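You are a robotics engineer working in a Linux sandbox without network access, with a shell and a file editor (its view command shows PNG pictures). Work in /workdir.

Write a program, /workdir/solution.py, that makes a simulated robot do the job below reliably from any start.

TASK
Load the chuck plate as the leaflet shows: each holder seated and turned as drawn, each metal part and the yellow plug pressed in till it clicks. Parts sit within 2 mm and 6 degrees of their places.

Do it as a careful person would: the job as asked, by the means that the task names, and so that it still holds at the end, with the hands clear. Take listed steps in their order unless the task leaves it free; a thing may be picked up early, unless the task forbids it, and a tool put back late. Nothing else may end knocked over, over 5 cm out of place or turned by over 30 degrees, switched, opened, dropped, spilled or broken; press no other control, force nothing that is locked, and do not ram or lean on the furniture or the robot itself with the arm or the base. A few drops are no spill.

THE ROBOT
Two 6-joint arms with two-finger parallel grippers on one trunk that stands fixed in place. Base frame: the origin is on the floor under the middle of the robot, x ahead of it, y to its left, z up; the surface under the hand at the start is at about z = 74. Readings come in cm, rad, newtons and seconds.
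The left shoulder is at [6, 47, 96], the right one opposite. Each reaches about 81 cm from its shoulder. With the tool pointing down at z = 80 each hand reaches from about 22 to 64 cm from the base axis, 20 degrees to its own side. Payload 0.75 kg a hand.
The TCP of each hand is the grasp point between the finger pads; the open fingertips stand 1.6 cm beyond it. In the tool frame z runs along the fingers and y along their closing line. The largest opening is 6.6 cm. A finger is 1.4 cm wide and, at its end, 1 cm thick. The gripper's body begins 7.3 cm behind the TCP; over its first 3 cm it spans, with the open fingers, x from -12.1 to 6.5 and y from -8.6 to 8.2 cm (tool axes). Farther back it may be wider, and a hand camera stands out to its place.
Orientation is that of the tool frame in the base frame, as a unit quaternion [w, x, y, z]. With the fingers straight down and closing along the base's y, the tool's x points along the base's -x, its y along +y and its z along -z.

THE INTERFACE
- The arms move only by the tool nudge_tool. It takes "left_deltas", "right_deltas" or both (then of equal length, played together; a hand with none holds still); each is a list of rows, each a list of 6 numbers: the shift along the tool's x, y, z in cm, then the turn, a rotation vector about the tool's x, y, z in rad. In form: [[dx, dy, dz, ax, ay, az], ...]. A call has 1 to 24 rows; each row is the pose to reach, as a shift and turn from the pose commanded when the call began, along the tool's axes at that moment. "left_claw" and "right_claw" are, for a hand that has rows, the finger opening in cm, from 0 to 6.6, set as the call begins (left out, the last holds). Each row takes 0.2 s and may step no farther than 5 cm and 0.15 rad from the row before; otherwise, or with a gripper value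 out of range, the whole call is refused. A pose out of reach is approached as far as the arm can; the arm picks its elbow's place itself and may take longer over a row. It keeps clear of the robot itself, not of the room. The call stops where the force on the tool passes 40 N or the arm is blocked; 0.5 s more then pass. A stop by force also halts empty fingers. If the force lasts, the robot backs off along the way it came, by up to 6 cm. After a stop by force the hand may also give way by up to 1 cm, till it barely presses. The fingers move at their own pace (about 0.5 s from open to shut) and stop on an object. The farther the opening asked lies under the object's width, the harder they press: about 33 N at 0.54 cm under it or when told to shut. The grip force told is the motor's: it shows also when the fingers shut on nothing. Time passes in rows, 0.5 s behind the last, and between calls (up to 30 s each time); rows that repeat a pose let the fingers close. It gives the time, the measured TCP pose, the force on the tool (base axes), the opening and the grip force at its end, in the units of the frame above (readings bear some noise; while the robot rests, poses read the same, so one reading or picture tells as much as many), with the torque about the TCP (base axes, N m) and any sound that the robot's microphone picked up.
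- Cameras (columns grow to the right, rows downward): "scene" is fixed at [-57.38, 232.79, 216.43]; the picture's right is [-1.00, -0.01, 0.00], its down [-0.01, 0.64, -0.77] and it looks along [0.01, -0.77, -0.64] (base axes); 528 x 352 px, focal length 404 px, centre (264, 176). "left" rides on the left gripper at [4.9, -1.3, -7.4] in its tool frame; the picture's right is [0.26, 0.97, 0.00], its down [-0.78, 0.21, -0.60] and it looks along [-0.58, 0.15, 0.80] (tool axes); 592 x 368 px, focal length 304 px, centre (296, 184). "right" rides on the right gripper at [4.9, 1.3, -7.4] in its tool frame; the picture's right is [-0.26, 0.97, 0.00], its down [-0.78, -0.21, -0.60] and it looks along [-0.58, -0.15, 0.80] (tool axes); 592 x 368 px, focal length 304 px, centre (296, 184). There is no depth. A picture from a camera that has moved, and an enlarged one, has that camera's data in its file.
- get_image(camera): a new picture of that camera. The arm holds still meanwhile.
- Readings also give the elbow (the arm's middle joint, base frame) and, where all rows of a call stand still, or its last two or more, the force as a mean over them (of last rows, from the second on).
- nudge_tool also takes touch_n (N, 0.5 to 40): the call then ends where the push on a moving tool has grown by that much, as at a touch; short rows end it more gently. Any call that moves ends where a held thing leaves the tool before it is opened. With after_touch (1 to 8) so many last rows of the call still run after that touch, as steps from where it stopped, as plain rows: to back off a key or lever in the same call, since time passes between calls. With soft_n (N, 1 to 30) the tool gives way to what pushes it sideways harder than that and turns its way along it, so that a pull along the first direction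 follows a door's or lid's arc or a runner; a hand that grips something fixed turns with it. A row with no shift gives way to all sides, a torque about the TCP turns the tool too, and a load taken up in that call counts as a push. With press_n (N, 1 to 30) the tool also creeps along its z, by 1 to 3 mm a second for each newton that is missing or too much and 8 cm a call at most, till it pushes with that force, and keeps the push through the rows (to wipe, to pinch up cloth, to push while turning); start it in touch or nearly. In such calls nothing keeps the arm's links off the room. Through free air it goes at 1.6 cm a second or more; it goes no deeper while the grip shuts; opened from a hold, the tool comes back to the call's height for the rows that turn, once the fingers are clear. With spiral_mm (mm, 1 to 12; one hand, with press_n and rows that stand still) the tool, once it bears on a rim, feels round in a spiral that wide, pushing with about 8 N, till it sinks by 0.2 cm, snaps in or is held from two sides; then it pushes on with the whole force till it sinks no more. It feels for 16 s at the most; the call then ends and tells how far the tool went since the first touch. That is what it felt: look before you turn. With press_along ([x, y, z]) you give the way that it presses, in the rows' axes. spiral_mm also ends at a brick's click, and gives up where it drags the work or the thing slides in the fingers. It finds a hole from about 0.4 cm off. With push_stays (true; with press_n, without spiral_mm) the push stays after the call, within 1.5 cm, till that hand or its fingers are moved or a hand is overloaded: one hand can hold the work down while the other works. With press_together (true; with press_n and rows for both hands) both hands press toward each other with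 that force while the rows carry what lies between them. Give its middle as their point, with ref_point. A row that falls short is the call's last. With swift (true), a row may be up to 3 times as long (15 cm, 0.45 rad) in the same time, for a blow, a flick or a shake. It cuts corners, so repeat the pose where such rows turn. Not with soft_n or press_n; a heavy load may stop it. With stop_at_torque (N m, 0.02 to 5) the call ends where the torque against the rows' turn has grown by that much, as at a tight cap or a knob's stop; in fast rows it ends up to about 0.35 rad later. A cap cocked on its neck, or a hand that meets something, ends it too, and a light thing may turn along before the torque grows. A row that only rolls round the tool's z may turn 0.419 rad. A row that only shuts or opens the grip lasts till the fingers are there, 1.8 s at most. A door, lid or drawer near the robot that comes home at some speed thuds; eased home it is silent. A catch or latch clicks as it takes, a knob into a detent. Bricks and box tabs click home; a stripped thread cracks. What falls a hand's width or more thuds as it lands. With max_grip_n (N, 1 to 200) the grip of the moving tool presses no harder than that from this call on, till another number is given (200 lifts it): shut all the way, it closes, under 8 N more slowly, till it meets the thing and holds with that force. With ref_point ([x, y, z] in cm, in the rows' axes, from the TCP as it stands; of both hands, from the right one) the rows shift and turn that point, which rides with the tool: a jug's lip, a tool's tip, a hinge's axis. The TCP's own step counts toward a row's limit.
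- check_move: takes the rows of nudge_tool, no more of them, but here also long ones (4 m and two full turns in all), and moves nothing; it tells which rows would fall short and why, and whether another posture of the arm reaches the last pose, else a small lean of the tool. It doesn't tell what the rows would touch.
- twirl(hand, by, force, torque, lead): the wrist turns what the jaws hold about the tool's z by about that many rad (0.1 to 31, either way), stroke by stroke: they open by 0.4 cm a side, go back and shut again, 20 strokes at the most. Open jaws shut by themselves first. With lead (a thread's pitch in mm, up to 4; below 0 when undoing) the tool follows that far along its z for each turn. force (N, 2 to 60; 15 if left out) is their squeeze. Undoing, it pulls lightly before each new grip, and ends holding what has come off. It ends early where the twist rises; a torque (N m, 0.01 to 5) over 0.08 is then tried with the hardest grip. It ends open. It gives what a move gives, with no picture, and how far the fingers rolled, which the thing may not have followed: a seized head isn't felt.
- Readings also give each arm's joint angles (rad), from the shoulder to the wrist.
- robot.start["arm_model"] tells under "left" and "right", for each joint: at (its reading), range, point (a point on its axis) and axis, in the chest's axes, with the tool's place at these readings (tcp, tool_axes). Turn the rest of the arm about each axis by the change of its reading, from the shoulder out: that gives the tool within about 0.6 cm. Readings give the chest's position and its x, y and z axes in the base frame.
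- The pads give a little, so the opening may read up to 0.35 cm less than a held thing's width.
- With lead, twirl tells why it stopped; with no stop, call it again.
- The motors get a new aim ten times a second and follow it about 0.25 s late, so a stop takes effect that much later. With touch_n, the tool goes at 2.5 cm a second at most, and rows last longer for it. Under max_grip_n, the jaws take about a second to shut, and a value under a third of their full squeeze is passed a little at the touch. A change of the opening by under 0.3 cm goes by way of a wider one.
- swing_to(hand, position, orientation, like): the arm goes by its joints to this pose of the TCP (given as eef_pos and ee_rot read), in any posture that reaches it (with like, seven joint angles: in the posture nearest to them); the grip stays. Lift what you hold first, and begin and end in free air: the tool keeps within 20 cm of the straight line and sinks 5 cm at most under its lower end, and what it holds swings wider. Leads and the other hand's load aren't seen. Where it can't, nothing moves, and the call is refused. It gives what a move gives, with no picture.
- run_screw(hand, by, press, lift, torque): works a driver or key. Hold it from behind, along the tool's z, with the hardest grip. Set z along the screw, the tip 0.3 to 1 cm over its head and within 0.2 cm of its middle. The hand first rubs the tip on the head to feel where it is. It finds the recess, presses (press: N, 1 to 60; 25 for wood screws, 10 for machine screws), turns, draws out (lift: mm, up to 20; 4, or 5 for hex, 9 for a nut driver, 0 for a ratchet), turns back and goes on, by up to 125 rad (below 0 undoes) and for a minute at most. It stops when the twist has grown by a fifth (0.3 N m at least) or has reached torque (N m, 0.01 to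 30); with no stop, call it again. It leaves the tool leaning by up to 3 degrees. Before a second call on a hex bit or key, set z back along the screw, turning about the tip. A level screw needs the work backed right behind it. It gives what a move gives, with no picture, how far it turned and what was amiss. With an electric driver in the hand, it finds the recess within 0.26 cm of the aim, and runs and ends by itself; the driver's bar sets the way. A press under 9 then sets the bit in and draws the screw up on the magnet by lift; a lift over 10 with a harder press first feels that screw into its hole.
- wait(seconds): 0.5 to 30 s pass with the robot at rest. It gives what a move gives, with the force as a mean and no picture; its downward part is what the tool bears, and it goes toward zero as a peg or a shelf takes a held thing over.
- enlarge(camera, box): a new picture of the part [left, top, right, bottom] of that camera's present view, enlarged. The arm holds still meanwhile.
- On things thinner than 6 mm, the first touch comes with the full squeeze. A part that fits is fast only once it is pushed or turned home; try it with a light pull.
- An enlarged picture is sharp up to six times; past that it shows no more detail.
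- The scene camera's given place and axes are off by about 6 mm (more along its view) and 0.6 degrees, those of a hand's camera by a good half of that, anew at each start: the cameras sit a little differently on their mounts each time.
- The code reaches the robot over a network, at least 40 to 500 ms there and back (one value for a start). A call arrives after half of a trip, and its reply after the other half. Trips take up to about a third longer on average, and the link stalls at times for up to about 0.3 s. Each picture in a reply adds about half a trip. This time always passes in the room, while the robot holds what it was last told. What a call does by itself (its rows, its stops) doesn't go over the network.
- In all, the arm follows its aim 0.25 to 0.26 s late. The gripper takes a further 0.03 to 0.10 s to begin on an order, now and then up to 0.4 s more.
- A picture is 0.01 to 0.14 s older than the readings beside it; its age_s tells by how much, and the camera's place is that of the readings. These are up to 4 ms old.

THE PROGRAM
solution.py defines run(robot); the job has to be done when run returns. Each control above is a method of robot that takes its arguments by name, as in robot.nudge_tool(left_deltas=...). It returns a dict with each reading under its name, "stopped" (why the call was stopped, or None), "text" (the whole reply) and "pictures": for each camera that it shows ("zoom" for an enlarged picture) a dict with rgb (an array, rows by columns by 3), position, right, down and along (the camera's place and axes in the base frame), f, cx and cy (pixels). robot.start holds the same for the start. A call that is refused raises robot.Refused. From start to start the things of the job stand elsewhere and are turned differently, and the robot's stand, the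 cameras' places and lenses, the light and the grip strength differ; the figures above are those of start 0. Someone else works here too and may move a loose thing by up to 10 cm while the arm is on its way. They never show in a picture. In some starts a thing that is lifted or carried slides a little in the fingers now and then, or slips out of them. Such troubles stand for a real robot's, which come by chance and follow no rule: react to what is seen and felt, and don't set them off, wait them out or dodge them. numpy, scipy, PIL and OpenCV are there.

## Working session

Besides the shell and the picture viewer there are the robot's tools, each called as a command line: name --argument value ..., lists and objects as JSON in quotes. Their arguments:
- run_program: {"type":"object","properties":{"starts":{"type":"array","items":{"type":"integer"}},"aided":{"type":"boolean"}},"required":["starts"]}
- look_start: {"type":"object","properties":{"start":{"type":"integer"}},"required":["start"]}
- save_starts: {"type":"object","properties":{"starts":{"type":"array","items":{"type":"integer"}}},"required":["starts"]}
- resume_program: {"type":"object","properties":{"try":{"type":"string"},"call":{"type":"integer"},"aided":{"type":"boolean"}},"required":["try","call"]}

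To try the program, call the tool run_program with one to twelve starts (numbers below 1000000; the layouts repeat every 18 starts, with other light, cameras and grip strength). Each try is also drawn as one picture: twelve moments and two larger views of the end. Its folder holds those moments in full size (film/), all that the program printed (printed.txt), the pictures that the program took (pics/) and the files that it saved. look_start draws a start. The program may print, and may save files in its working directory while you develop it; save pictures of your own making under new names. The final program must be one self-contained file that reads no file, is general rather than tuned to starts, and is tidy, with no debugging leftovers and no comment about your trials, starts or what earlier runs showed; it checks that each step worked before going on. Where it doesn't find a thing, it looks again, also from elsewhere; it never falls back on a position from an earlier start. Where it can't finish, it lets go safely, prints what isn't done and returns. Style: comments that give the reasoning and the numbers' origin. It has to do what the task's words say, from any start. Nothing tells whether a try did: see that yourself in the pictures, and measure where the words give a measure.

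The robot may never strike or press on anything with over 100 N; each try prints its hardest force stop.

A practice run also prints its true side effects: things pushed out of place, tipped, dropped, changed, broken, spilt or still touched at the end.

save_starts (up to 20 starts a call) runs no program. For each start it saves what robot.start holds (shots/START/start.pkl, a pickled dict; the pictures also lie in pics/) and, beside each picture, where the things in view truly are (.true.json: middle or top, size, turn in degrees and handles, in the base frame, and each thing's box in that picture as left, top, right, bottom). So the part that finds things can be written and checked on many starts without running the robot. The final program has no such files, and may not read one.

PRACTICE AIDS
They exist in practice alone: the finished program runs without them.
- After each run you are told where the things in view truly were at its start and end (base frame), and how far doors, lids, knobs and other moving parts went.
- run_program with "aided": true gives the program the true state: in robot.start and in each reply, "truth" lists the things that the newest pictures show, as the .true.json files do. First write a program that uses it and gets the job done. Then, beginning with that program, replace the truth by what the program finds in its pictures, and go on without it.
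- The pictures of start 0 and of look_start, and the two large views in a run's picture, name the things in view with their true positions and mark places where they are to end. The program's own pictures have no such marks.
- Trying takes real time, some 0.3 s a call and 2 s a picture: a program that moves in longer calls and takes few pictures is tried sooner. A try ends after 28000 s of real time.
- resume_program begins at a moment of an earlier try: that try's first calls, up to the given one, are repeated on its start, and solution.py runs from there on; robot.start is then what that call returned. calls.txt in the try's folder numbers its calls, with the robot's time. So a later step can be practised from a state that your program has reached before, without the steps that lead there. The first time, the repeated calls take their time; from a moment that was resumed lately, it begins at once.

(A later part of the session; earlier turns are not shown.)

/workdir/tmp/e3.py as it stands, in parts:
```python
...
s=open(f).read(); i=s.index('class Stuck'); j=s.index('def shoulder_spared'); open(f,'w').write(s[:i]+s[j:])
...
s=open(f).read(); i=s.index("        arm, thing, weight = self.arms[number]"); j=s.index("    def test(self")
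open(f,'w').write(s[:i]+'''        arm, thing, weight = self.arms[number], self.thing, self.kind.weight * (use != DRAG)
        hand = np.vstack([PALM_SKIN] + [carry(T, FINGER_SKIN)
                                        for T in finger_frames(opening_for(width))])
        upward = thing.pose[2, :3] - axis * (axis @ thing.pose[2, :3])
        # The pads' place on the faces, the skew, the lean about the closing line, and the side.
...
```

View /workdir/tmp/s.png

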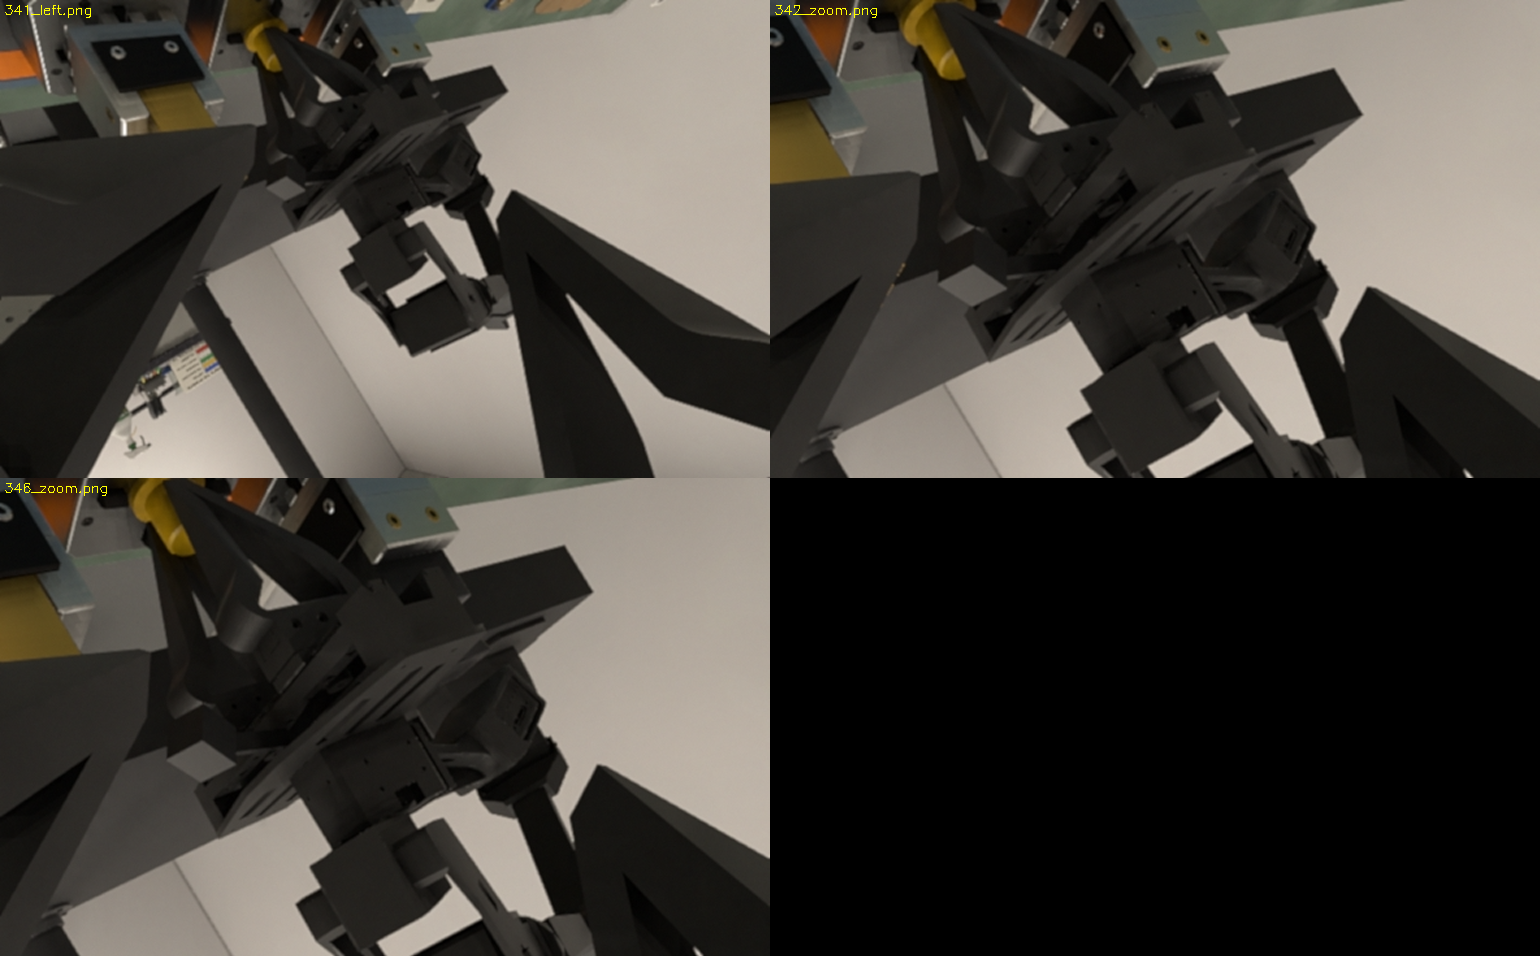

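```bash
cd /workdir && python - <<'EOF'
import cv2,numpy as np
out=[]
for n in ('342','346'):
    im=cv2.imread(f'runs/042_start109/pics/{n}_zoom.png'); im=(255*np.clip(im/255.*3.0,0,1)**0.9).astype(np.uint8)
    M=cv2.getRotationMatrix2D((290,80),152,2.6); M[:,2]+=[450-290,400-80]
    out.append(cv2.warpAffine(im,M,(900,800),flags=cv2.INTER_CUBIC))
cv2.imwrite('tmp/s.png',np.hstack(out))
EOF
```

```text
(no output)
```

View /workdir/tmp/s.png

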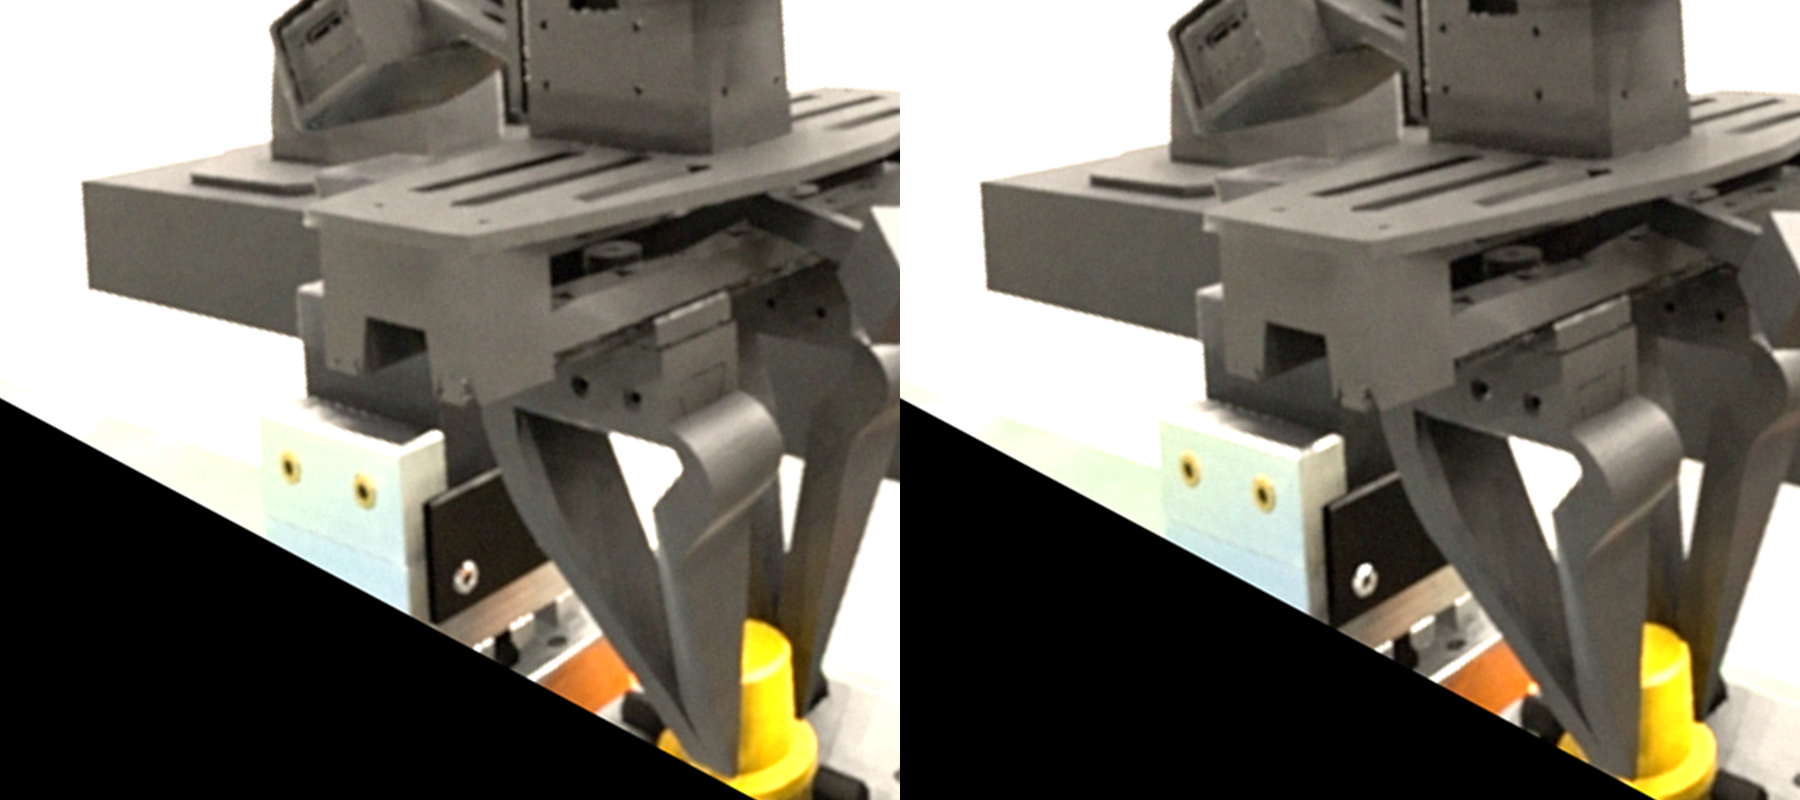

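```bash
cd /workdir && cat build.sh && wc -l src/*.py dev/*.py && sort -k3 -n -r tmp/mon.txt | head -5; free -m
```

```text
#!/bin/bash
# usage: build.sh [extra files appended]  -> solution.py
cat src/*.py "$@" > solution.py
   108 src/a_geom.py
   351 src/b_shapes.py
   314 src/c_arm.py
   215 src/d_vision.py
   242 src/e_search.py
   393 src/f_cell.py
   305 src/g_plan.py
   448 src/h_job.py
   235 dev/b_shapes_param.py
    13 dev/d1.py
    21 dev/d2.py
    18 dev/d3.py
    27 dev/data.py
    16 dev/e1.py
    16 dev/e2.py
    22 dev/e3.py
     4 dev/ed.py
    17 dev/f1.py
    24 dev/fb.py
    16 dev/fr.py
    58 dev/kin0.py
     9 dev/lay.py
    37 dev/lib0.py
   121 dev/log.py
    11 dev/m1.py
     6 dev/m2.py
    30 dev/m3.py
    32 dev/m_static.py
    18 dev/m_static2.py
   133 dev/meas.py
    22 dev/o1.py
    23 dev/o2.py
    31 dev/o3.py
    22 dev/o4.py
    18 dev/o5.py
    35 dev/p1.py
    24 dev/p2.py
    31 dev/p3.py
    37 dev/p4.py
    16 dev/p5.py
    10 dev/p6.py
     4 dev/p7.py
    12 dev/p8.py
    14 dev/pl.py
     7 dev/prod.py
    15 dev/q1.py
    14 dev/q2.py
    20 dev/r1.py
    29 dev/rp.py
    16 dev/s1.py
     9 dev/v0.py
     7 dev/v1.py
    13 dev/v2.py
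    13 dev/v3.py
    29 dev/x1.py
    31 dev/x2.py
    19 dev/x3.py
    12 dev/x4.py
    36 dev/y0.py
    11 dev/y1.py
    19 dev/y2.py
    11 dev/y3.py
     7 dev/z1.py
  3877 total
22:43:27 used 771 load 1.51 rss 248 247 14 14 14 14 4 4 4 3 3 3 3 3 
22:43:22 used 771 load 1.47 rss 247 247 14 14 14 14 4 4 4 3 3 3 3 3 
22:43:17 used 771 load 1.42 rss 247 247 14 14 14 14 4 4 4 3 3 3 3 3 
22:43:12 used 763 load 1.37 rss 247 242 14 14 14 14 4 4 4 3 3 3 3 3 
22:43:07 used 753 load 1.32 rss 247 238 14 14 14 14 4 4 4 3 3 3 3 3 
               total        used        free      shared  buff/cache   available
Mem:            3987         371        3609          13         245        3615
Swap:              0           0           0
```

```bash
cd /workdir && cat src/f_cell.py
```

```text
# ----------------------------------------------------------------------------------------------
# The cell: what stands where, moves that keep clear of it, and pictures tied to the board.
# ----------------------------------------------------------------------------------------------

# In the base frame: the trunk; and what is kept out of until it has been looked at, namely the
# layer in which the tallest thing could stand and the back of the table, where leaflets stand.
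TRUNK = Solids([box((-20, 17), 62, (0, 97))])
UNSEEN_LAYER = Solids([box(200, 200, (70, BOARD_HEIGHT + 11))])
UNSEEN_BACK = Solids([box((64, 200), 200, (70, BOARD_HEIGHT + 27))])
# In the board's frame: the part of the table that is searched, and the rest, which stays unseen.
FIELD_X, FIELD_Y = (-12, 37), (-50, 42)
# The table is bare for 12 cm to either side of the board; things are put down well within that.
SAFE_X, SAFE_Y = (BOARD_X[0] + 1, 45), (BOARD_Y[0] - 7, BOARD_Y[1] + 7)
UNSEEN_SIDE = Solids([box(200, (-200, FIELD_Y[0] - 2), (-5, 8)),
                      box((20, 200), (-200, FIELD_Y[0] - 2), (-5, 27))])
PARKED = np.array([0, -0.35, 1.85, 0, 1.6, 0])     # the hand high and close to its own shoulder
# With a load and a straighter elbow than this, the joints' friction reads as 40 N and stops it.
LEAST_BEND = 0.58


def shoulder_spared(path):
    """The path with the pads in much the same places, but a shoulder that never rises."""
    def pads(q):
        return drawn_back(links(q)[6], -PAD)[:, :3, 3] / 100

    places, path = pads(path), path.copy()
    path[:, 1] = np.maximum.accumulate(path[:, 1])
    for _ in range(4):
        slopes = jacobians(path)[2] * (np.arange(6) != 1)[:, None]
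        damped = inverse(slopes.swapaxes(1, 2) @ slopes + 0.05 ** 2 * np.eye(3))
        path += (slopes @ damped @ (places - pads(path))[..., None])[..., 0]
    return path[path[:, 2] > min(LEAST_BEND, path[1, 2] - 0.01, path[0, 2] - 0.03)]


def eased(count):
    return (1 - np.cos(np.arange(1, count + 1) * np.pi / count)) / 2


class Cell:
    def __init__(self, robot):
        self.robot = robot
        self.arms = [Arm(robot, side) for side in ('left', 'right')]
        self.board = Body(board_shape(), pose())
        self.leaflet = None
        self.things = []
        self.surveyed = False
        self.lost_at = None                         # where a missing thing is to be sought first
        self.clicks = 0

    def other(self, arm):
        return self.arms[arm is self.arms[0]]

    def carrier(self, thing):
        return next((arm for arm in self.arms if arm.load is thing), None)

    def lose(self, thing, why):
        """Strikes a thing off the list, so that it will be sought anew."""
        self.things.remove(thing)
        self.lost_at, self.surveyed = thing.pose[:3, 3], False
        return Stuck(f'the {thing.kind.name} {why}')

    def listen(self, reply):
        self.clicks += 'snap' in reply['text'] or 'click' in reply['text']
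        return reply

    def standing(self, but=()):
        """The bodies on the table."""
        held = [arm.load for arm in self.arms]
        return [body for body in [self.board, self.leaflet] + self.things
                if body is not None and body not in but and body not in held]

    def obstacles(self, arm, but=(), with_other_arm=True):
        found = [(TABLE, pose()), (TRUNK, arm.base)] + screens_of(self.standing(but))
        found += [(UNSEEN_SIDE, pose()) if self.surveyed else (UNSEEN_LAYER, arm.base)]
        found += [(UNSEEN_BACK, arm.base)] * (self.leaflet is None)
        other = self.other(arm)
        if with_other_arm:
            found += other.parts()
            if other.load:
                found.append((other.load.shape.solids, other.tool @ other.in_hand))
        return found

    def room(self, arm, postures):
        """How clear the arm and its load are of everything, in each of the postures."""
        points = list(arm.skin(postures, arm.opening))
        if arm.load:
            points.append(carry(arm.tool_at(postures) @ arm.in_hand, arm.load.kind.skin))
        return gaps(np.concatenate(points, -2), self.obstacles(arm))

    # -- moving --------------------------------------------------------------------------------

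    def follow(self, arm, path, pace, rest=0, **options):
        """Runs along a dense path of postures, by `pace` cm a row at most.

        Each call eases in and out.  Near full stretch the force reading makes much of the joints'
        friction, so that shoulder and elbow have to go slowly there, or the robot would stop.
        """
        tools = arm.tool_at(path)
        steps, turns = step_between(tools[:-1], tools[1:]), np.abs(np.diff(path, axis=0))
        rows = np.max([norm(steps[:, :3]), 30 * norm(steps[:, 3:]), 20 * turns.max(1),
                       42 * turns[:, 1:3].max(1) / path[1:, 2]], 0) / pace
        # With little torque to spare, the shoulder rises by about 0.1 rad a second at most.
        rows = np.maximum(rows, -75 * np.diff(path[:, 1]) * (burden(path[1:], arm.weight) > 0.88))
        rows = np.r_[0, np.cumsum(rows + 1e-6)]
        calls = int(rows[-1] / (13 - rest)) + 1
        for call in range(calls):
            # Easing makes the middle rows pi/2 times as long as the mean.
            at = (call + eased(int(np.pi / 2 * rows[-1] / calls) + 2)) * rows[-1] / calls
            postures = np.column_stack([np.interp(at, rows, angles) for angles in path.T])
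            reply = self.listen(arm.nudge(postures, rest * (call == calls - 1), **options))
            # Held things stop the fingers; without one they get to the opening asked for.
            if arm.load and arm.opening < arm.gripped - SQUEEZE + 0.1:
                thing, arm.load = arm.load, None
                thing.pose = arm.tool @ arm.in_hand
                raise self.lose(thing, 'slipped out of the fingers')
            sagging = options.get('push') is None and (arm.tool_at(arm.aim) - arm.tool)[2, 3] > 3
            if sagging and burden(arm.posture, arm.weight) > 0.92:
                arm.strength = max(arm.strength - 0.02, 0.9)
            if sagging or reply['stopped']:
                raise Stopped(f'the {arm.side} arm: {reply["stopped"] or "it did not rise"}')

    def waypoints(self, arm, start, goal):
        """The start, the goal, and postures through which a way between them may lead."""
        # Leaning back at the shoulder lifts the hand at any reach; the wrist keeps its aim.
        lifts = np.outer([0.12, 0.25, 0.4, 0.6], [0, -1, 0, 0, 1, 0])
        points = [start + lifts, goal + lifts]
        # A load that is too much for the shoulder is raised by the elbow or by a roll of the
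        # forearm, and then folded in under or beside the forearm till the shoulder can take it.
        if burden(start, arm.weight) > arm.strength:
            folds = start + grid([0], [0], [-0.3, -0.15, 0, 0.2, 0.4], [-1.4, -0.7, 0, 0.7, 1.4],
                                 [0, 0.5, 1, 2], [0])
            points += [folds, folds - [0, 0.35, 0, 0, 0, 0]]
        low, high = arm.errors[arm.OFFSET] + [JOINTS_LOW, JOINTS_HIGH]
        low[2] = LEAST_BEND
        low, high = np.min([low, start, goal], 0), np.max([high, start, goal], 0)
        return np.vstack([start, goal, np.unique(np.vstack(points).clip(low, high), axis=0)])

    def route(self, arm, goal):
        """The legs of the shortest way that is clear and asks no more of the shoulder than it can
        give.  Each leg is tested only once it is part of the best way so far.
        """
        nodes = self.waypoints(arm, arm.posture, goal)
        ends, rooms = arm.tool_at(nodes[:2])[:, :3, 3], self.room(arm, nodes[:2])

        def squeeze(postures):
            # In flight the arm may be 2 cm off its way; near the ends it is slow and true.
            away = norm(arm.tool_at(postures)[:, None, :3, 3] - ends)
            needed = np.minimum(2.5, (rooms - 0.3 * np.abs(rooms) + 0.2 * away).min(1) - 0.1)
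            short = (needed - self.room(arm, postures)).clip(0)
            return np.where(short < 0.3 + 0.6 * needed.clip(0), 15 * short, np.inf)

        def overload(postures):
            excess = (burden(postures, arm.weight) - arm.strength).clip(0)
            return np.where(excess < 0.04, 200 * excess, np.inf)

        def leg(a, b):
            return np.linspace(nodes[a], nodes[b], 2 + int(12 * lengths[a, b]))

        steps = nodes - nodes[:, None]
        lengths, rising = norm(steps * [3, 3, 2.5, 1, 1, 0.8]), steps[..., 1] < -0.01
        tight, heavy = squeeze(nodes), overload(nodes)
        costs = (1 + lengths + np.maximum.outer(tight, tight)
                 + np.where(rising, np.maximum.outer(heavy, heavy), 0))
        tested = set()
        while len(tested) < 500:
            (_, cost, *_), before = dijkstra(costs, indices=0, return_predecessors=True)
            if np.isinf(cost):
                break
            way = [(before[1], 1)]
            while way[0][0] != 0:
                way.insert(0, (before[way[0][0]], way[0][0]))
            if tested.issuperset(way):
                return [leg(a, b) for a, b in way]
            for a, b in set(way) - tested:
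                costs[a, b] = (1 + lengths[a, b] + squeeze(leg(a, b)).max()
                               + (overload(leg(a, b)).max() if rising[a, b] else 0))
                tested.add((a, b))
        raise Stuck(f'no clear way for the {arm.side} arm')

    def travel(self, arm, goal, **options):
        """Goes to a posture; after a stop it tries again more slowly."""
        if np.isnan(goal).any():
            raise Stuck(f'out of the {arm.side} arm\'s reach')
        for pace in (3.0 if arm.load else 4.0, 1.5, 0.8):
            if np.abs(goal - arm.posture).max() < 0.03 and not options:
                return
            try:
                for leg in self.route(arm, goal):
                    self.follow(arm, leg, pace, **options)
                return
            except Stopped as stop:
                trouble = stop
        raise trouble

    def glide(self, arm, *targets, pace=0.8, **options):
        """Moves the tool along straight lines.  In touch, they go on from the last one's aim."""
        start = arm.posture if options.get('push') is None else arm.aim
        corners = [arm.tool_at(start), *targets]
        tools = np.vstack([stepped(a, np.outer(np.linspace(0, 1, 12), step_between(a, b)))
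                           for a, b in zip(corners, corners[1:])])
        path = arm.posture_for(tools)
        if np.isnan(path).any() or np.abs(np.diff(path, axis=0)).max() > 0.5:
            raise Stuck(f'out of the {arm.side} arm\'s reach')
        if options.get('push') is None and burden(start, arm.weight) > arm.strength:
            path = shoulder_spared(path)
        self.follow(arm, path, pace, **options)

    # -- looking -------------------------------------------------------------------------------

    def shoot(self, arm):
        picture = self.listen(self.robot.get_image(camera=arm.side))['pictures'][arm.side]
        return Shot(arm, picture, self.other(arm))

    def enlarge(self, arm, shot, points):
        """Adds an enlargement that holds the points, unless it would gain little."""
        whole = shot.pictures[0]
        pixels = np.clip(whole.project(carry(inverse(shot.pose), points)), 0, whole.size)
        share = max((np.ptp(pixels, axis=0) + 16) / whole.size)
        if share < 0.75:
            size = whole.size * max(share, 1 / 5)
            corner = np.clip((pixels.min(0) + pixels.max(0) - size) / 2, 0, whole.size - size)
            frame = np.r_[corner, corner + size].round().tolist()
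            reply = self.robot.enlarge(camera=arm.side, box=frame)
            shot.pictures.append(Picture(reply['pictures']['zoom']))

    def camera_merit(self, shot, count=160):
        """A function that rates poses of the camera by the board's edges; None if few show."""
        shape = self.board.shape
        some = shot.edges(self.board, screens_of(self.standing([self.board])))
        if len(some) < 30:
            return None
        some = RANDOM.choice(some, count, p=shape.lengths[some] / shape.lengths[some].sum())
        edge_map, expected = functools.cache(shot.edge_map), shot.pose

        def merit(cameras, tolerance):
            boards = expected @ inverse(cameras)
            return shot.evidence(edge_map(tolerance), carry(boards, shape.points[some]),
                                 shape.tangents[some] @ boards[:, :3, :3].swapaxes(1, 2),
                                 np.zeros((1, 3))).mean((1, 2))

        return merit

    def register(self, arm, shot, least=25):
        """Finds where the camera truly was, from the board's edges, and teaches that to the arm."""
        expected, prior = shot.pose, shot.covariance
        screens = screens_of(self.standing([self.board]))
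        for widening in (0, 2, 12):
            shot.pose = expected
            if widening:
                merit = self.camera_merit(shot)
                if merit is None:
                    break
                shot.pose = home_in(merit, expected, widening * prior)
            elif np.trace(prior[3:, 3:]) > (0.8 * DEG) ** 2:
                continue                            # too unsure for the fit's reach of 5 pixels
            fit([shot], [self.board], {shot: prior * (1 + widening)}, screens)
            if self.board.found > max(0.6 * self.board.seen, least):
                # The shapes' own small errors set a floor under what one picture can tell.
                arm.learn(shot.pose, shot.measured + doubt(0.03, 0.06))
                shot.covariance = shot.covariance + doubt(0.01, 0.02)
                if not self.other(arm).taught:
                    self.other(arm).guess = arm.base
                return True
        shot.pose, shot.covariance = expected, prior
        return False

    def refit(self, body, shots, spread, widenings=(4, 25)):
        """Draws a body onto its edges near where it was last seen; tells whether they are there.

        Where the fit is right, 0.7 to 1 of the edges in sight are found.
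        """
        before, search, best = body.pose, Search(shots, self.standing([body])), (0.6, None)
        for widening in (0, *widenings):
            if widening:
                body.pose = home_in(search.merit(body.shape, before), before, widening * spread)
            fit(shots, [body], {body: spread * max(widening, 1)}, search.screens)
            # A wider search has to do clearly better, since it has more chances of a false match.
            share = body.found / body.seen - 0.05 * bool(widening)
            if share > best[0] and body.found > (12 if widening else 6):
                best = share, body.pose
            if best[0] > 0.75:
                break
        body.pose = before if best[1] is None else best[1]
        return best[1] is not None

    def find_load(self, arm, shot):
        """Finds anew how the load sits in the hand."""
        load, pads = arm.load, drawn_back(shot.pose @ inverse(arm.eye), -PAD)
        # Between flat pads a thing can slide and swivel, but hardly move in any other way.
        spread = doubt([0.2, 0.1, 0.2], [0.8, 2.5, 0.8], pads[:3, :3])
        swivels = pads @ pose(axes=about(EY, np.arange(-90, 91, 6) * DEG)) @ inverse(pads)
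        load.pose = shot.pose @ arm.held
        if not self.refit(load, [shot], spread):
            search, guesses = Search([shot], self.standing()), swivels @ load.pose
            load.pose = max(guesses, key=lambda T: search.merit(load.shape, T)(T[None], 5)[0])
            if not self.refit(load, [shot], spread):
                return False
        arm.held = inverse(shot.pose) @ load.pose
        return True

    def look(self, arm, focus=None):
        """A shot whose camera is tied to the board."""
        shot = self.shoot(arm)
        if focus is not None:
            self.enlarge(arm, shot, focus)
        if arm.load:
            shot.saw_load = self.find_load(arm, shot)
            shot.fingers.append((arm.load.shape.solids, arm.held))
        self.register(arm, shot)
        if arm.load:
            arm.load.pose = shot.pose @ arm.held
        return shot

    def viewpoint(self, arm, points, distances, earlier, steepness=(45, 88)):
        """A clear posture from which the camera sees most of the points, and from another side
        than the earlier shots did; or None.
        """
        count, lens = 6000, Picture(self.robot.start['pictures'][arm.side])
        aims = points[RANDOM.integers(len(points), size=count)] / 2 + points.mean(0) / 2
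        sights = about(EZ, RANDOM.uniform(-np.pi, np.pi, count)) @ about(
            EY, np.pi / 2 + RANDOM.uniform(*steepness, count) * DEG)
        # The aim lies in the upper half of the picture, which the fingers leave free.
        axes = (sights @ about(EZ, RANDOM.uniform(-np.pi, np.pi, count))
                @ about(EX, -RANDOM.uniform(5, 22, count) * DEG))
        cameras = pose(aims - sights[:, :, 2] * RANDOM.uniform(*distances, (count, 1)), axes)
        postures = arm.posture_for(cameras @ inverse(arm.eye))
        usable = (arm.leeway(postures) > 0.1) & (postures[:, 2] > 0.65)
        cameras, postures = cameras[usable], postures[usable]

        seen = carry(inverse(cameras), points)
        fingers = [(FINGER_SOLIDS, inverse(arm.eye) @ T) for T in finger_frames(arm.opening)]
        free = first_met(np.zeros(3), seen.reshape(-1, 3), fingers, 0.3).reshape(seen.shape[:2])
        worth = lens.holds(lens.project(seen), 15) & (seen[..., 2] > 5) & (free >= 1)
        worth = worth * np.minimum(1, np.mean(distances) / norm(seen)) ** 2
        screens = screens_of(self.standing())
        for shot in earlier:
            eye = shot.pose[:3, 3]
            saw = shot.covers(points, screens, 15) & (norm(points - eye) < 1.3 * max(distances))
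            likeness = (unit(cameras[:, None, :3, 3] - points) * unit(eye - points)).sum(-1)
            worth = worth * np.where(saw, 0.6 * np.minimum(np.arccos(likeness.clip(-1, 1)), 1), 1)
        thrift = 1 / (1 + 0.08 * norm(postures - arm.posture))
        screens += self.other(arm).parts()
        best = 0, None
        for k in np.argsort(-worth.sum(1) * thrift)[:400]:
            if worth[k].sum() * thrift[k] <= 1.03 * best[0]:
                break
            merit = thrift[k] * worth[k] @ (first_met(cameras[k, :3, 3], points, screens) >= 1)
            if merit > best[0] and self.room(arm, postures[k]) > 2.5:
                best = merit, postures[k]
        return best[1]

    # -- the first looks -----------------------------------------------------------------------

    def find_board(self):
        """Looks down on the table from several places until the board has been found."""
        shape = self.board.shape
        for arm, y in zip(self.arms * 3, (10, -10, 25, -25, 0, -40)):
            self.travel(self.other(arm), PARKED)
            tool = pose([27, y, 110 - BOARD_HEIGHT], about(EY, np.pi + 5 * DEG))
            self.travel(arm, arm.posture_for(tool))
            shot, base = self.shoot(arm), arm.guess
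            # The board is tried at every cm and every 3 degrees; the tolerance of 5 pixels takes
            # up these steps and the camera's tilt.
            some = shape.showing(np.array([-3.0, 0, 45]))
            some = RANDOM.choice(some, 200, p=shape.lengths[some] / shape.lengths[some].sum())
            shifts = grid(range(25, 56), range(-35, 36), [0])
            guesses, edge_map = [], shot.edge_map(5)
            for axes in about(EZ, np.arange(0, 360, 3) * DEG):
                merits = shot.evidence(edge_map, shape.points[some] @ axes.T,
                                       shape.tangents[some] @ axes.T, shifts).mean(0)
                guesses.append((merits.max(), pose(shifts[merits.argmax()], axes)))
            for _, guess in sorted(guesses, key=lambda pair: -pair[0])[:4]:
                arm.guess = inverse(guess) @ base
                shot.pose, shot.covariance = arm.camera()
                shot.others = []
                if self.register(arm, shot, least=150):
                    return shot
            arm.guess = base
        raise Stuck('the board with the chuck plate was not found')

    def survey(self, points, shots, arms, distances=(28, 42), **options):
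        """Adds a shot for each of the arms listed, each to show most that is new of the points."""
        for arm in arms:
            self.travel(self.other(arm), PARKED)
            posture = self.viewpoint(arm, points, distances, shots, **options)
            if posture is not None:
                self.travel(arm, posture)
                shots.append(self.look(arm, points))

    def nearer_arm(self, place):
        return min(self.arms, key=lambda arm: norm(arm.mount()[:3, 3] - place))
```

```bash
cd /workdir && cat src/h_job.py
```

```text
# ----------------------------------------------------------------------------------------------
# The job.
# ----------------------------------------------------------------------------------------------

class Goal:
    """A place that the leaflet shows filled, and all the poses in which a thing fills it."""

    def __init__(self, kind, chuck, quarter_turns=0):
        self.kind, self.chuck = kind, chuck
        seat = pose(CHUCKS[chuck], about(EZ, quarter_turns * np.pi / 2))
        if kind in SEATS:
            self.holder, self.pose = None, raised(seat, SEATS[kind])
        else:
            self.holder = next(goal for goal in HOLDER_GOALS if goal.chuck == chuck)
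            self.pose = in_holder(kind, self.holder.pose)
        self.poses = self.pose @ pose(axes=yaws(360, 30 if kind is PLUG else 180))

    def holds(self, thing):
        """Whether the thing looks to be here.  A single look can be 5 mm off along its line of
        sight; that the thing is truly home has to be felt and heard as it goes in.
        """
        shift, angle = difference(self.pose, thing.pose)
        if self.kind is PLUG:
            angle = np.arccos(min(thing.pose[2, 2], 1))
        return thing.kind is self.kind and shift < 0.7 and angle < 8 * DEG


# The leaflet's steps: the holders, with the one in chuck 2 across the others; the parts; the plug.
HOLDER_GOALS = [Goal(HOLDER, 1), Goal(HOLDER, 2, quarter_turns=1), Goal(HOLDER, 4)]
STEPS = [HOLDER_GOALS, [Goal(SLIT_BLOCK, 1), Goal(COMB, 2), Goal(PUNCH, 4)], [Goal(PLUG, 3)]]
GOALS = sum(STEPS, [])
# Seven things with up to four legs each, and rounds to spare; a kind that keeps failing is left.
MOST_ROUNDS, MOST_SETBACKS = 45, 9
# A part can land on a holder's cheeks, 1.16 cm short of its seat; nothing else stops that low.
LAST_EDGE = 0.9
CATCH = 12                  # N; the push at which a catch mostly takes


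def mouth_of(kind, site):
    """How high over a site a thing enters its bore or slot; 0 if it is just set down there."""
    in_bore = site[2, 2] > 0.99 and norm((BORES - site[:3, 3])[:, :2]).min() < 0.3
    return in_bore * (kind.foot - SEATS[kind] if kind in SEATS else SLOT_RIM - SLOT_FLOOR)


def entered(thing, sites):
    """Whether a thing with a catch is in at a site already, and has only to be pushed home."""
    steps = step_between(sites, thing.pose)
    near = (norm(steps[..., :3]) < 1.3) & (norm(steps[..., 3:]) < 16 * DEG)
    return near & (thing.kind is not HOLDER)


def lies(site):
    return abs(site[2, 2]) < 0.5


def has_slid(arm, leg):
    """Whether the load sits so far from the leg's grasp that the hand may lack room at its site."""
    shift, angle = difference(inverse(leg.grasp), arm.in_hand)
    return shift > 0.5 or angle > 6 * DEG


def between_pads(kind, T, width):
    """A thing's pose in the tool's frame, once the pads have squared and centred it."""
    axis, _, low, high = max((face for face in kind.faces if face[1] == width),
                             key=lambda face: abs(T[1, :3] @ face[0]))
    axis = T[:3, :3] @ axis
    T = pose(PAD * EZ, turn(np.cross(axis, EY) * np.sign(axis[1]))) @ pose(-PAD * EZ) @ T
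    return pose(-carry(T, (low + high) / 2) * EY) @ T


class Job:
    def __init__(self, robot):
        self.cell = Cell(robot)
        self.reached = set()                        # the goals at which a thing has gone home
        self.fitted = {}                            # for those that still hold one, that thing
        self.banned = []                            # grasps that failed, each with its arm
        self.setbacks = collections.Counter()       # for each kind
        self.taken_at = None                        # the tool's pose at the last grip

    # -- knowing where things are --------------------------------------------------------------

    def missing(self):
        kinds = [thing.kind for thing in self.cell.things]
        return [kind for kind in KINDS for _ in range(kind.count - kinds.count(kind))]

    def loose(self):
        return [thing for thing in self.cell.things if thing not in self.fitted.values()]

    def note_fitted(self):
        """A thing that is home sits more exactly than any look can tell."""
        self.fitted = {goal: thing for goal in self.reached for thing in self.cell.things
                       if goal.holds(thing)}
        for goal, thing in self.fitted.items():
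            thing.pose = goal.pose

    def confirm(self, shots):
        """Strikes off each thing whose place the shots show plainly, but without it."""
        cell = self.cell
        for thing in cell.standing([cell.board, cell.leaflet]):
            before = thing.pose
            if cell.refit(thing, shots, doubt(0.15, 1), [9] if thing in self.loose() else []):
                if len(shots) == 1 and difference(before, thing.pose)[0] < 0.5:
                    thing.pose = before             # a glance is no better than what was known
            elif thing.seen > 25 and thing.found < 0.45 * thing.seen:
                print(cell.lose(thing, 'is no longer where it was'))
        self.note_fitted()

    def search(self, shots, middle, reach):
        """Surveys the field within `reach` of `middle`, and looks there for all that is missing."""
        cell, spots = self.cell, grid(np.arange(*FIELD_X), np.arange(*FIELD_Y), [0])
        spots = spots[norm((spots - middle)[:, :2]) < reach]
        whole = np.isinf(reach)
        arms = np.repeat(cell.arms, 6) if whole else [cell.nearer_arm(middle)] * 4
        cell.survey(spots[(spots % (4 if whole else 2) == 0).all(1)] + 2 * EZ, shots, arms)
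        self.confirm(shots)
        if cell.leaflet is None:
            cell.leaflet = Search(shots, cell.standing()).leaflet(leaflet_shape())
        found = Search(shots, cell.standing()).things(self.missing(), spots)
        cell.things += found
        for thing in found:
            if thing.kind is SLIT_BLOCK:
                self.tell_ends(thing, shots)

    def tell_ends(self, block, shots):
        """The slit block's outline is the same upside down, so its slits have to be seen."""
        cell, close_ups = self.cell, []
        for _ in range(5):
            screens = screens_of(cell.standing([block]))
            upper, lower = sum(slit_marks(shot, block.pose, screens) for shot in shots + close_ups)
            # A fair view of the slits gives 0.0004 or more, and a plain half a twentieth of that.
            if max(upper, lower) > 2e-4 + 5 * min(upper, lower):
                break
            cell.survey(slit_faces(block.pose)[:, :, ::6, ::8].reshape(-1, 3), close_ups,
                        [cell.nearer_arm(block.pose[:3, 3])], (18, 30), steepness=(25, 80))
        if lower > upper:
            block.pose = block.pose @ pose(axes=about(EX, np.pi))

    def take_stock(self, shots=()):
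        """Finds what is missing: first round where a thing was lost, then all over, twice."""
        cell, shots = self.cell, list(shots)
        if self.missing() and cell.lost_at is not None:
            self.search(shots, cell.lost_at, 15)    # others move a thing by 10 cm at most
        for _ in range(2):
            if self.missing() or cell.leaflet is None:
                self.search(shots, np.zeros(3), np.inf)
        cell.lost_at, cell.surveyed = None, True

    # -- taking and placing --------------------------------------------------------------------

    def sight(self, arm, thing):
        cell = self.cell
        shot = cell.look(arm)
        if not cell.refit(thing, [shot], doubt(0.15, 1)):
            raise cell.lose(thing, 'is not where it was')
        return shot

    def withdraw(self, arm, width):
        """Takes all force off the arm, opens the hand and draws it back."""
        arm.load = None
        arm.nudge(np.array([arm.posture] * 2), push=np.zeros(3))
        arm.nudge(arm.aim[None], 3, claw=opening_for(width), push=np.zeros(3))
        self.cell.glide(arm, drawn_back(arm.tool, BACK_OFF))

    def take(self, thing, leg):
        cell, arm, planned = self.cell, leg.arm, thing.pose
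        cell.travel(cell.other(arm), PARKED)
        cell.travel(arm, arm.posture_for(drawn_back(planned @ leg.grasp, BACK_OFF)),
                    claw=opening_for(leg.width))
        self.confirm([self.sight(arm, thing)])
        shift, angle = difference(planned, thing.pose)
        if not cell.surveyed or shift > 0.8 or angle > 10 * DEG:
            raise Stuck(f'things have moved near the {thing.kind.name}')
        try:
            cell.glide(arm, drawn_back(thing.pose @ leg.grasp, 2.5))
            self.sight(arm, thing)
            for _ in range(2):
                cell.glide(arm, thing.pose @ leg.grasp)
                if norm(step_between(thing.pose @ leg.grasp, arm.tool)[:3]) < 0.25:
                    break
            # That squeezes as hard as shutting would, but cannot shoot a slipping thing away.
            arm.nudge(arm.aim[None], 4, claw=leg.width - SQUEEZE, push=np.zeros(3))
            # The pads give by 0.35 cm at most, and a skew grasp reads wider.
            if not -0.45 < arm.opening - leg.width < 0.9:
                raise cell.lose(thing, 'was not gripped')
        except Stuck:
            self.banned.append((arm, planned @ leg.grasp))
            self.withdraw(arm, leg.width)
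            raise
        arm.gripped, self.taken_at = leg.width, arm.tool
        in_hand = between_pads(thing.kind, inverse(arm.tool) @ thing.pose, leg.width)
        arm.held = inverse(arm.eye) @ in_hand

    def carry_to(self, arm, *poses, **options):
        self.cell.glide(arm, *(poses @ inverse(arm.in_hand)), **options)

    def line_up(self, arm, leg, height):
        """Corrects by sight till the load's lower end is within a millimetre or so of its aim,
        which is at a height over the leg's site.
        """
        at, tip = raised(leg.site, height), pose(-arm.load.kind.foot * EZ)
        for _ in range(3):
            self.carry_to(arm, at)
            self.check_hold(arm, leg)
            error = step_between(at @ tip, arm.load.pose @ tip)
            if norm(error[:2]) < 0.13 and abs(error[2]) < 0.4 and norm(error[3:]) < 2 * DEG:
                break

    def check_hold(self, arm, leg):
        shot = self.cell.look(arm)
        if has_slid(arm, leg):
            raise Stuck(f'the {arm.load.kind.name} has slid in the fingers')
        if leg.use == MAKESHIFT and not shot.saw_load:
            raise Stuck(f'the {arm.load.kind.name} cannot be made out in the hand')

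    def sink(self, arm, site, most):
        """Lowers the load in short steps.

        The soft arm strays by a millimetre or two as it sinks, and a part has less play than that
        between the holder's cheeks.  So each step is aimed off by what the readings tell, and a
        load that lands on an edge is rubbed round lightly till it drops in.  Only once it is past
        all edges is it pushed, harder each time that it sinks no more, to a click or `most` N.
        """
        cell, clicks = self.cell, self.cell.clicks
        error, lead, push, rubs = (arm.tool @ arm.in_hand - site)[:3, 3], np.zeros(3), 0, 0
        reach = site[:3, 3] - drawn_back(arm.tool, HAND)[:3, 3]
        while push <= most and rubs < 5 and not (cell.clicks > clicks and error[2] < 0.25):
            rubbing = push > 0 and error[2] > LAST_EDGE
            asides = lead + (0.1 + 0.08 * rubs) * (site[:3, :3] @ np.c_[EY, EX, -EY, -EX, 0 * EX]).T
            asides = asides if rubbing else lead[None]
            # Steering is left to the wrist, whose friction is the least.
            aims = stepped(raised(site, max(error[2] - (0.2 if rubbing else 0.5), 0)),
                           np.c_[asides, np.cross(reach, asides) / (reach @ reach)])
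            self.carry_to(arm, *aims, push=-push * EZ, pace=0.15 if rubbing else 0.25)
            before, error = error, (arm.tool @ arm.in_hand - site)[:3, 3]
            stalled = error[2] > before[2] - 0.15
            if error[2] > LAST_EDGE:
                lead = np.clip(lead - 0.6 * error * [1, 1, 0], -0.4, 0.4)
                push, rubs = 3 * stalled, rubs + stalled
            else:
                lead, push = np.zeros(3), push + 4 * stalled
            if cell.clicks > clicks:
                most = min(most, CATCH)             # it is home, whatever the readings say

    def lower(self, arm, tool):
        """Lowers the hand gently towards a pose below it till the load rests, however it hangs."""
        heights = [np.inf, np.inf, (arm.tool - tool)[2, 3]]
        while -1 < heights[-1] < heights[-3] - 0.4:
            self.cell.glide(arm, raised(tool, heights[-1] - 0.8), push=-3 * EZ)
            heights.append((arm.tool - tool)[2, 3])
        arm.load.pose = arm.tool @ arm.in_hand

    def place(self, arm, leg):
        """Brings the load onto or into a site; tells whether its catch clicked, if it has one."""
        cell, thing, site, clicks = self.cell, arm.load, leg.site, self.cell.clicks
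        if lies(site):
            cell.travel(arm, arm.posture_for(raised(site @ leg.grasp, LIFT)))
            cell.look(arm)
            self.lower(arm, site @ leg.grasp)
            return True
        mouth, in_it = mouth_of(thing.kind, site), entered(thing, site)
        clicking = mouth > 0 and thing.kind is not HOLDER
        if not in_it:
            cell.travel(arm, arm.posture_for(raised(site, mouth + 2.8) @ inverse(arm.in_hand)))
            self.check_hold(arm, leg)
        for attempt in range(4):
            height = (thing.pose - site)[2, 3]
            # Every other try goes on from where the last one ended, with what a look has told.
            if height > mouth + 0.3 or attempt % 2 == 0 and height > 0.3 and not in_it:
                self.line_up(arm, leg, mouth + 0.7)
            with reported(Stopped):
                self.sink(arm, site, CATCH + 16 if clicking else 8)
            cell.look(arm)
            in_it = False
            home = not clicking or cell.clicks > clicks
            # A holder that is not square on its chuck's prisms stands up to 0.5 cm high.
            down = (thing.pose - site)[2, 3] < (0.3 if mouth and not clicking else 0.6)
            if down and (home or attempt):
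                return home
        raise Stuck(f'the {thing.kind.name} would not go into its place')

    def release(self, arm, thing):
        self.withdraw(arm, arm.gripped)
        self.sight(arm, thing)

    def put_down(self, arm):
        """Sets the load down: on a free place, else where it was taken, else where it is."""
        thing, sites = arm.load, stopovers(arm.load, self.cell.standing())[0]
        for _ in range(3):
            for leg in Plan(self.cell, thing, sites, direct=True).legs:
                sites = sites[norm((sites - leg.site)[:, :3, 3]) > 5]
                with reported():
                    self.place(arm, leg)
                    self.release(arm, thing)
            if not arm.load:
                return
        with reported():
            self.cell.travel(arm, arm.posture_for(raised(self.taken_at, LIFT)))
        self.lower(arm, raised(arm.tool, TABLE_Z - arm.tool[2, 3]))
        self.release(arm, thing)

    # -- the order of things -------------------------------------------------------------------

    def plan(self, thing, goals, direct=False):
        sites = np.vstack([goal.poses for goal in goals])
        if entered(thing, sites).any():
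            sites = sites[entered(thing, sites)]
        return Plan(self.cell, thing, sites, self.banned, direct)

    def with_room_made(self, plan):
        """The plan; or one that first takes a neighbour away, if that makes it much easier."""
        cell, thing = self.cell, plan.thing
        for other in self.loose() if plan.cost > 7 * LEG else ():
            if 0 < norm((other.pose - thing.pose)[:3, 3]) < 14:     # the hand is 17 cm wide
                cell.things.remove(other)
                without = Plan(cell, thing, plan.goals, self.banned)
                cell.things.append(other)
                if without.cost < plan.cost - 2.5 * LEG:
                    sites = stopovers(other, cell.standing([other]))[0]
                    sites = sites[norm((sites - thing.pose)[:, :3, 3]) > 20]
                    aside = Plan(cell, other, sites, self.banned)
                    if aside.legs:
                        return aside
        return plan

    def next_plan(self):
        """A plan for a thing of the leaflet's earliest step that can be worked on; or None."""
        for step in STEPS:
            goals = [goal for goal in step if goal not in self.fitted
                     and (goal.holder is None or goal.holder in self.fitted)
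                     and self.setbacks[goal.kind] < MOST_SETBACKS]
            things = [thing for thing in self.loose()
                      if any(goal.kind is thing.kind for goal in goals)]
            plans = {(thing, goal): self.plan(thing, [goal], direct=True)
                     for thing in things for goal in goals if goal.kind is thing.kind}
            if step is HOLDER_GOALS and plans:
                # The holders are alike, so they are dealt out as suits the arms best, and those
                # that are easy to get go first, which makes room for the others.
                deal = min((list(zip(things, order)) for order in itertools.permutations(goals)),
                           key=lambda pairs: sum(min(plans[pair].cost, 14) for pair in pairs))
                plan = min((plans[pair] for pair in deal), key=lambda plan: plan.cost)
                if plan.cost < 2.5 * LEG:
                    return plan
                things.sort(key=lambda thing: thing.pose[0, 3])
            elif plans:
                # Each part that is fitted stands in the way of the next, so the hardest goes first.
                things = [thing for thing, _ in sorted(plans, key=lambda pair: -plans[pair].cost)]
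            for thing in things:
                its_goals = [goal for goal in goals if goal.kind is thing.kind]
                plan = self.with_room_made(self.plan(thing, its_goals))
                if plan.legs:
                    return plan

    def deliver(self, arm, plan):
        """Carries the load to the end of the plan's first leg; tells whether it went home there."""
        cell, thing, leg = self.cell, plan.thing, plan.legs[0]
        if not (leg.last and entered(thing, leg.site)):
            cell.glide(arm, raised(arm.tool, LIFT))
            cell.look(arm)
        for _ in range(4):
            if has_slid(arm, leg):
                legs = Plan(cell, thing, plan.goals, self.banned).legs
                if not legs and not lies(leg.site):
                    raise Stuck(f'the {thing.kind.name} sits too badly in the hand')
                leg = legs[0] if legs else leg
            with reported():
                return self.place(arm, leg)
            if not arm.load:
                break
        raise Stuck(f'the {thing.kind.name} has not reached its place')

    def carry_out(self, plan):
        """Does a plan's first leg.  What follows is planned anew from how the thing then lies."""
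        thing, leg = plan.thing, plan.legs[0]
        arm, home = leg.arm, False
        ends = [(arm, thing.pose @ leg.grasp), (arm, leg.site @ leg.grasp)]
        # What has left its goal has to be felt going home anew.
        self.reached = {goal for goal in self.reached
                        if goal in self.fitted or goal.kind is not thing.kind}
        self.take(thing, leg)
        if leg.use == DRAG:
            with reported():
                self.cell.glide(arm, leg.site @ leg.grasp, push=np.zeros(3))
                home = True
            thing.pose = arm.tool @ inverse(leg.grasp)
        else:
            try:
                arm.load = thing
                home = self.deliver(arm, plan)
            except Stuck:
                self.banned += ends if arm.load else []
                raise
        self.reached |= {goal for goal in GOALS if home and goal.holds(thing)}
        self.release(arm, thing)
        if not home:
            self.banned.append(ends[1])
            raise Stuck(f'the {thing.kind.name} has not gone home')

    def inspect(self):
        """Looks over the plate with both hands; tells whether all that was fitted still sits."""
        cell, shots, count = self.cell, [], len(self.fitted)
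        if count:
            cell.survey(np.vstack([carry(thing.pose, thing.shape.points[::12])
                                   for thing in self.fitted.values()]), shots, cell.arms, (22, 34),
                        steepness=(35, 70))
            self.confirm(shots)
        return len(self.fitted) == count

    def work(self):
        cell = self.cell
        self.take_stock([cell.find_board()])
        for _ in range(MOST_ROUNDS):
            plan = None
            try:
                for arm in cell.arms:
                    if arm.load:
                        self.put_down(arm)
                if not cell.surveyed:
                    self.take_stock()
                self.note_fitted()
                plan = self.next_plan()
                if plan:
                    self.carry_out(plan)
                elif self.inspect():
                    return
            except Stuck as trouble:
                print(trouble)
                self.setbacks[plan and plan.thing.kind] += 1

    def finish(self):
        """Lets go of any load, takes the hands out of the way and tells what is not done."""
        for arm in self.cell.arms:
            if arm.load:
                with reported():
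                    self.put_down(arm)
            with reported():
                self.cell.travel(arm, PARKED)
        undone = [f'the {goal.kind.name} at chuck {goal.chuck}'
                  for goal in GOALS if goal not in self.fitted]
        print('Not done: ' + ', '.join(undone) if undone else 'The chuck plate is loaded.')


def run(robot):
    job = Job(robot)
    try:
        with reported():
            job.work()
    finally:
        job.finish()
```

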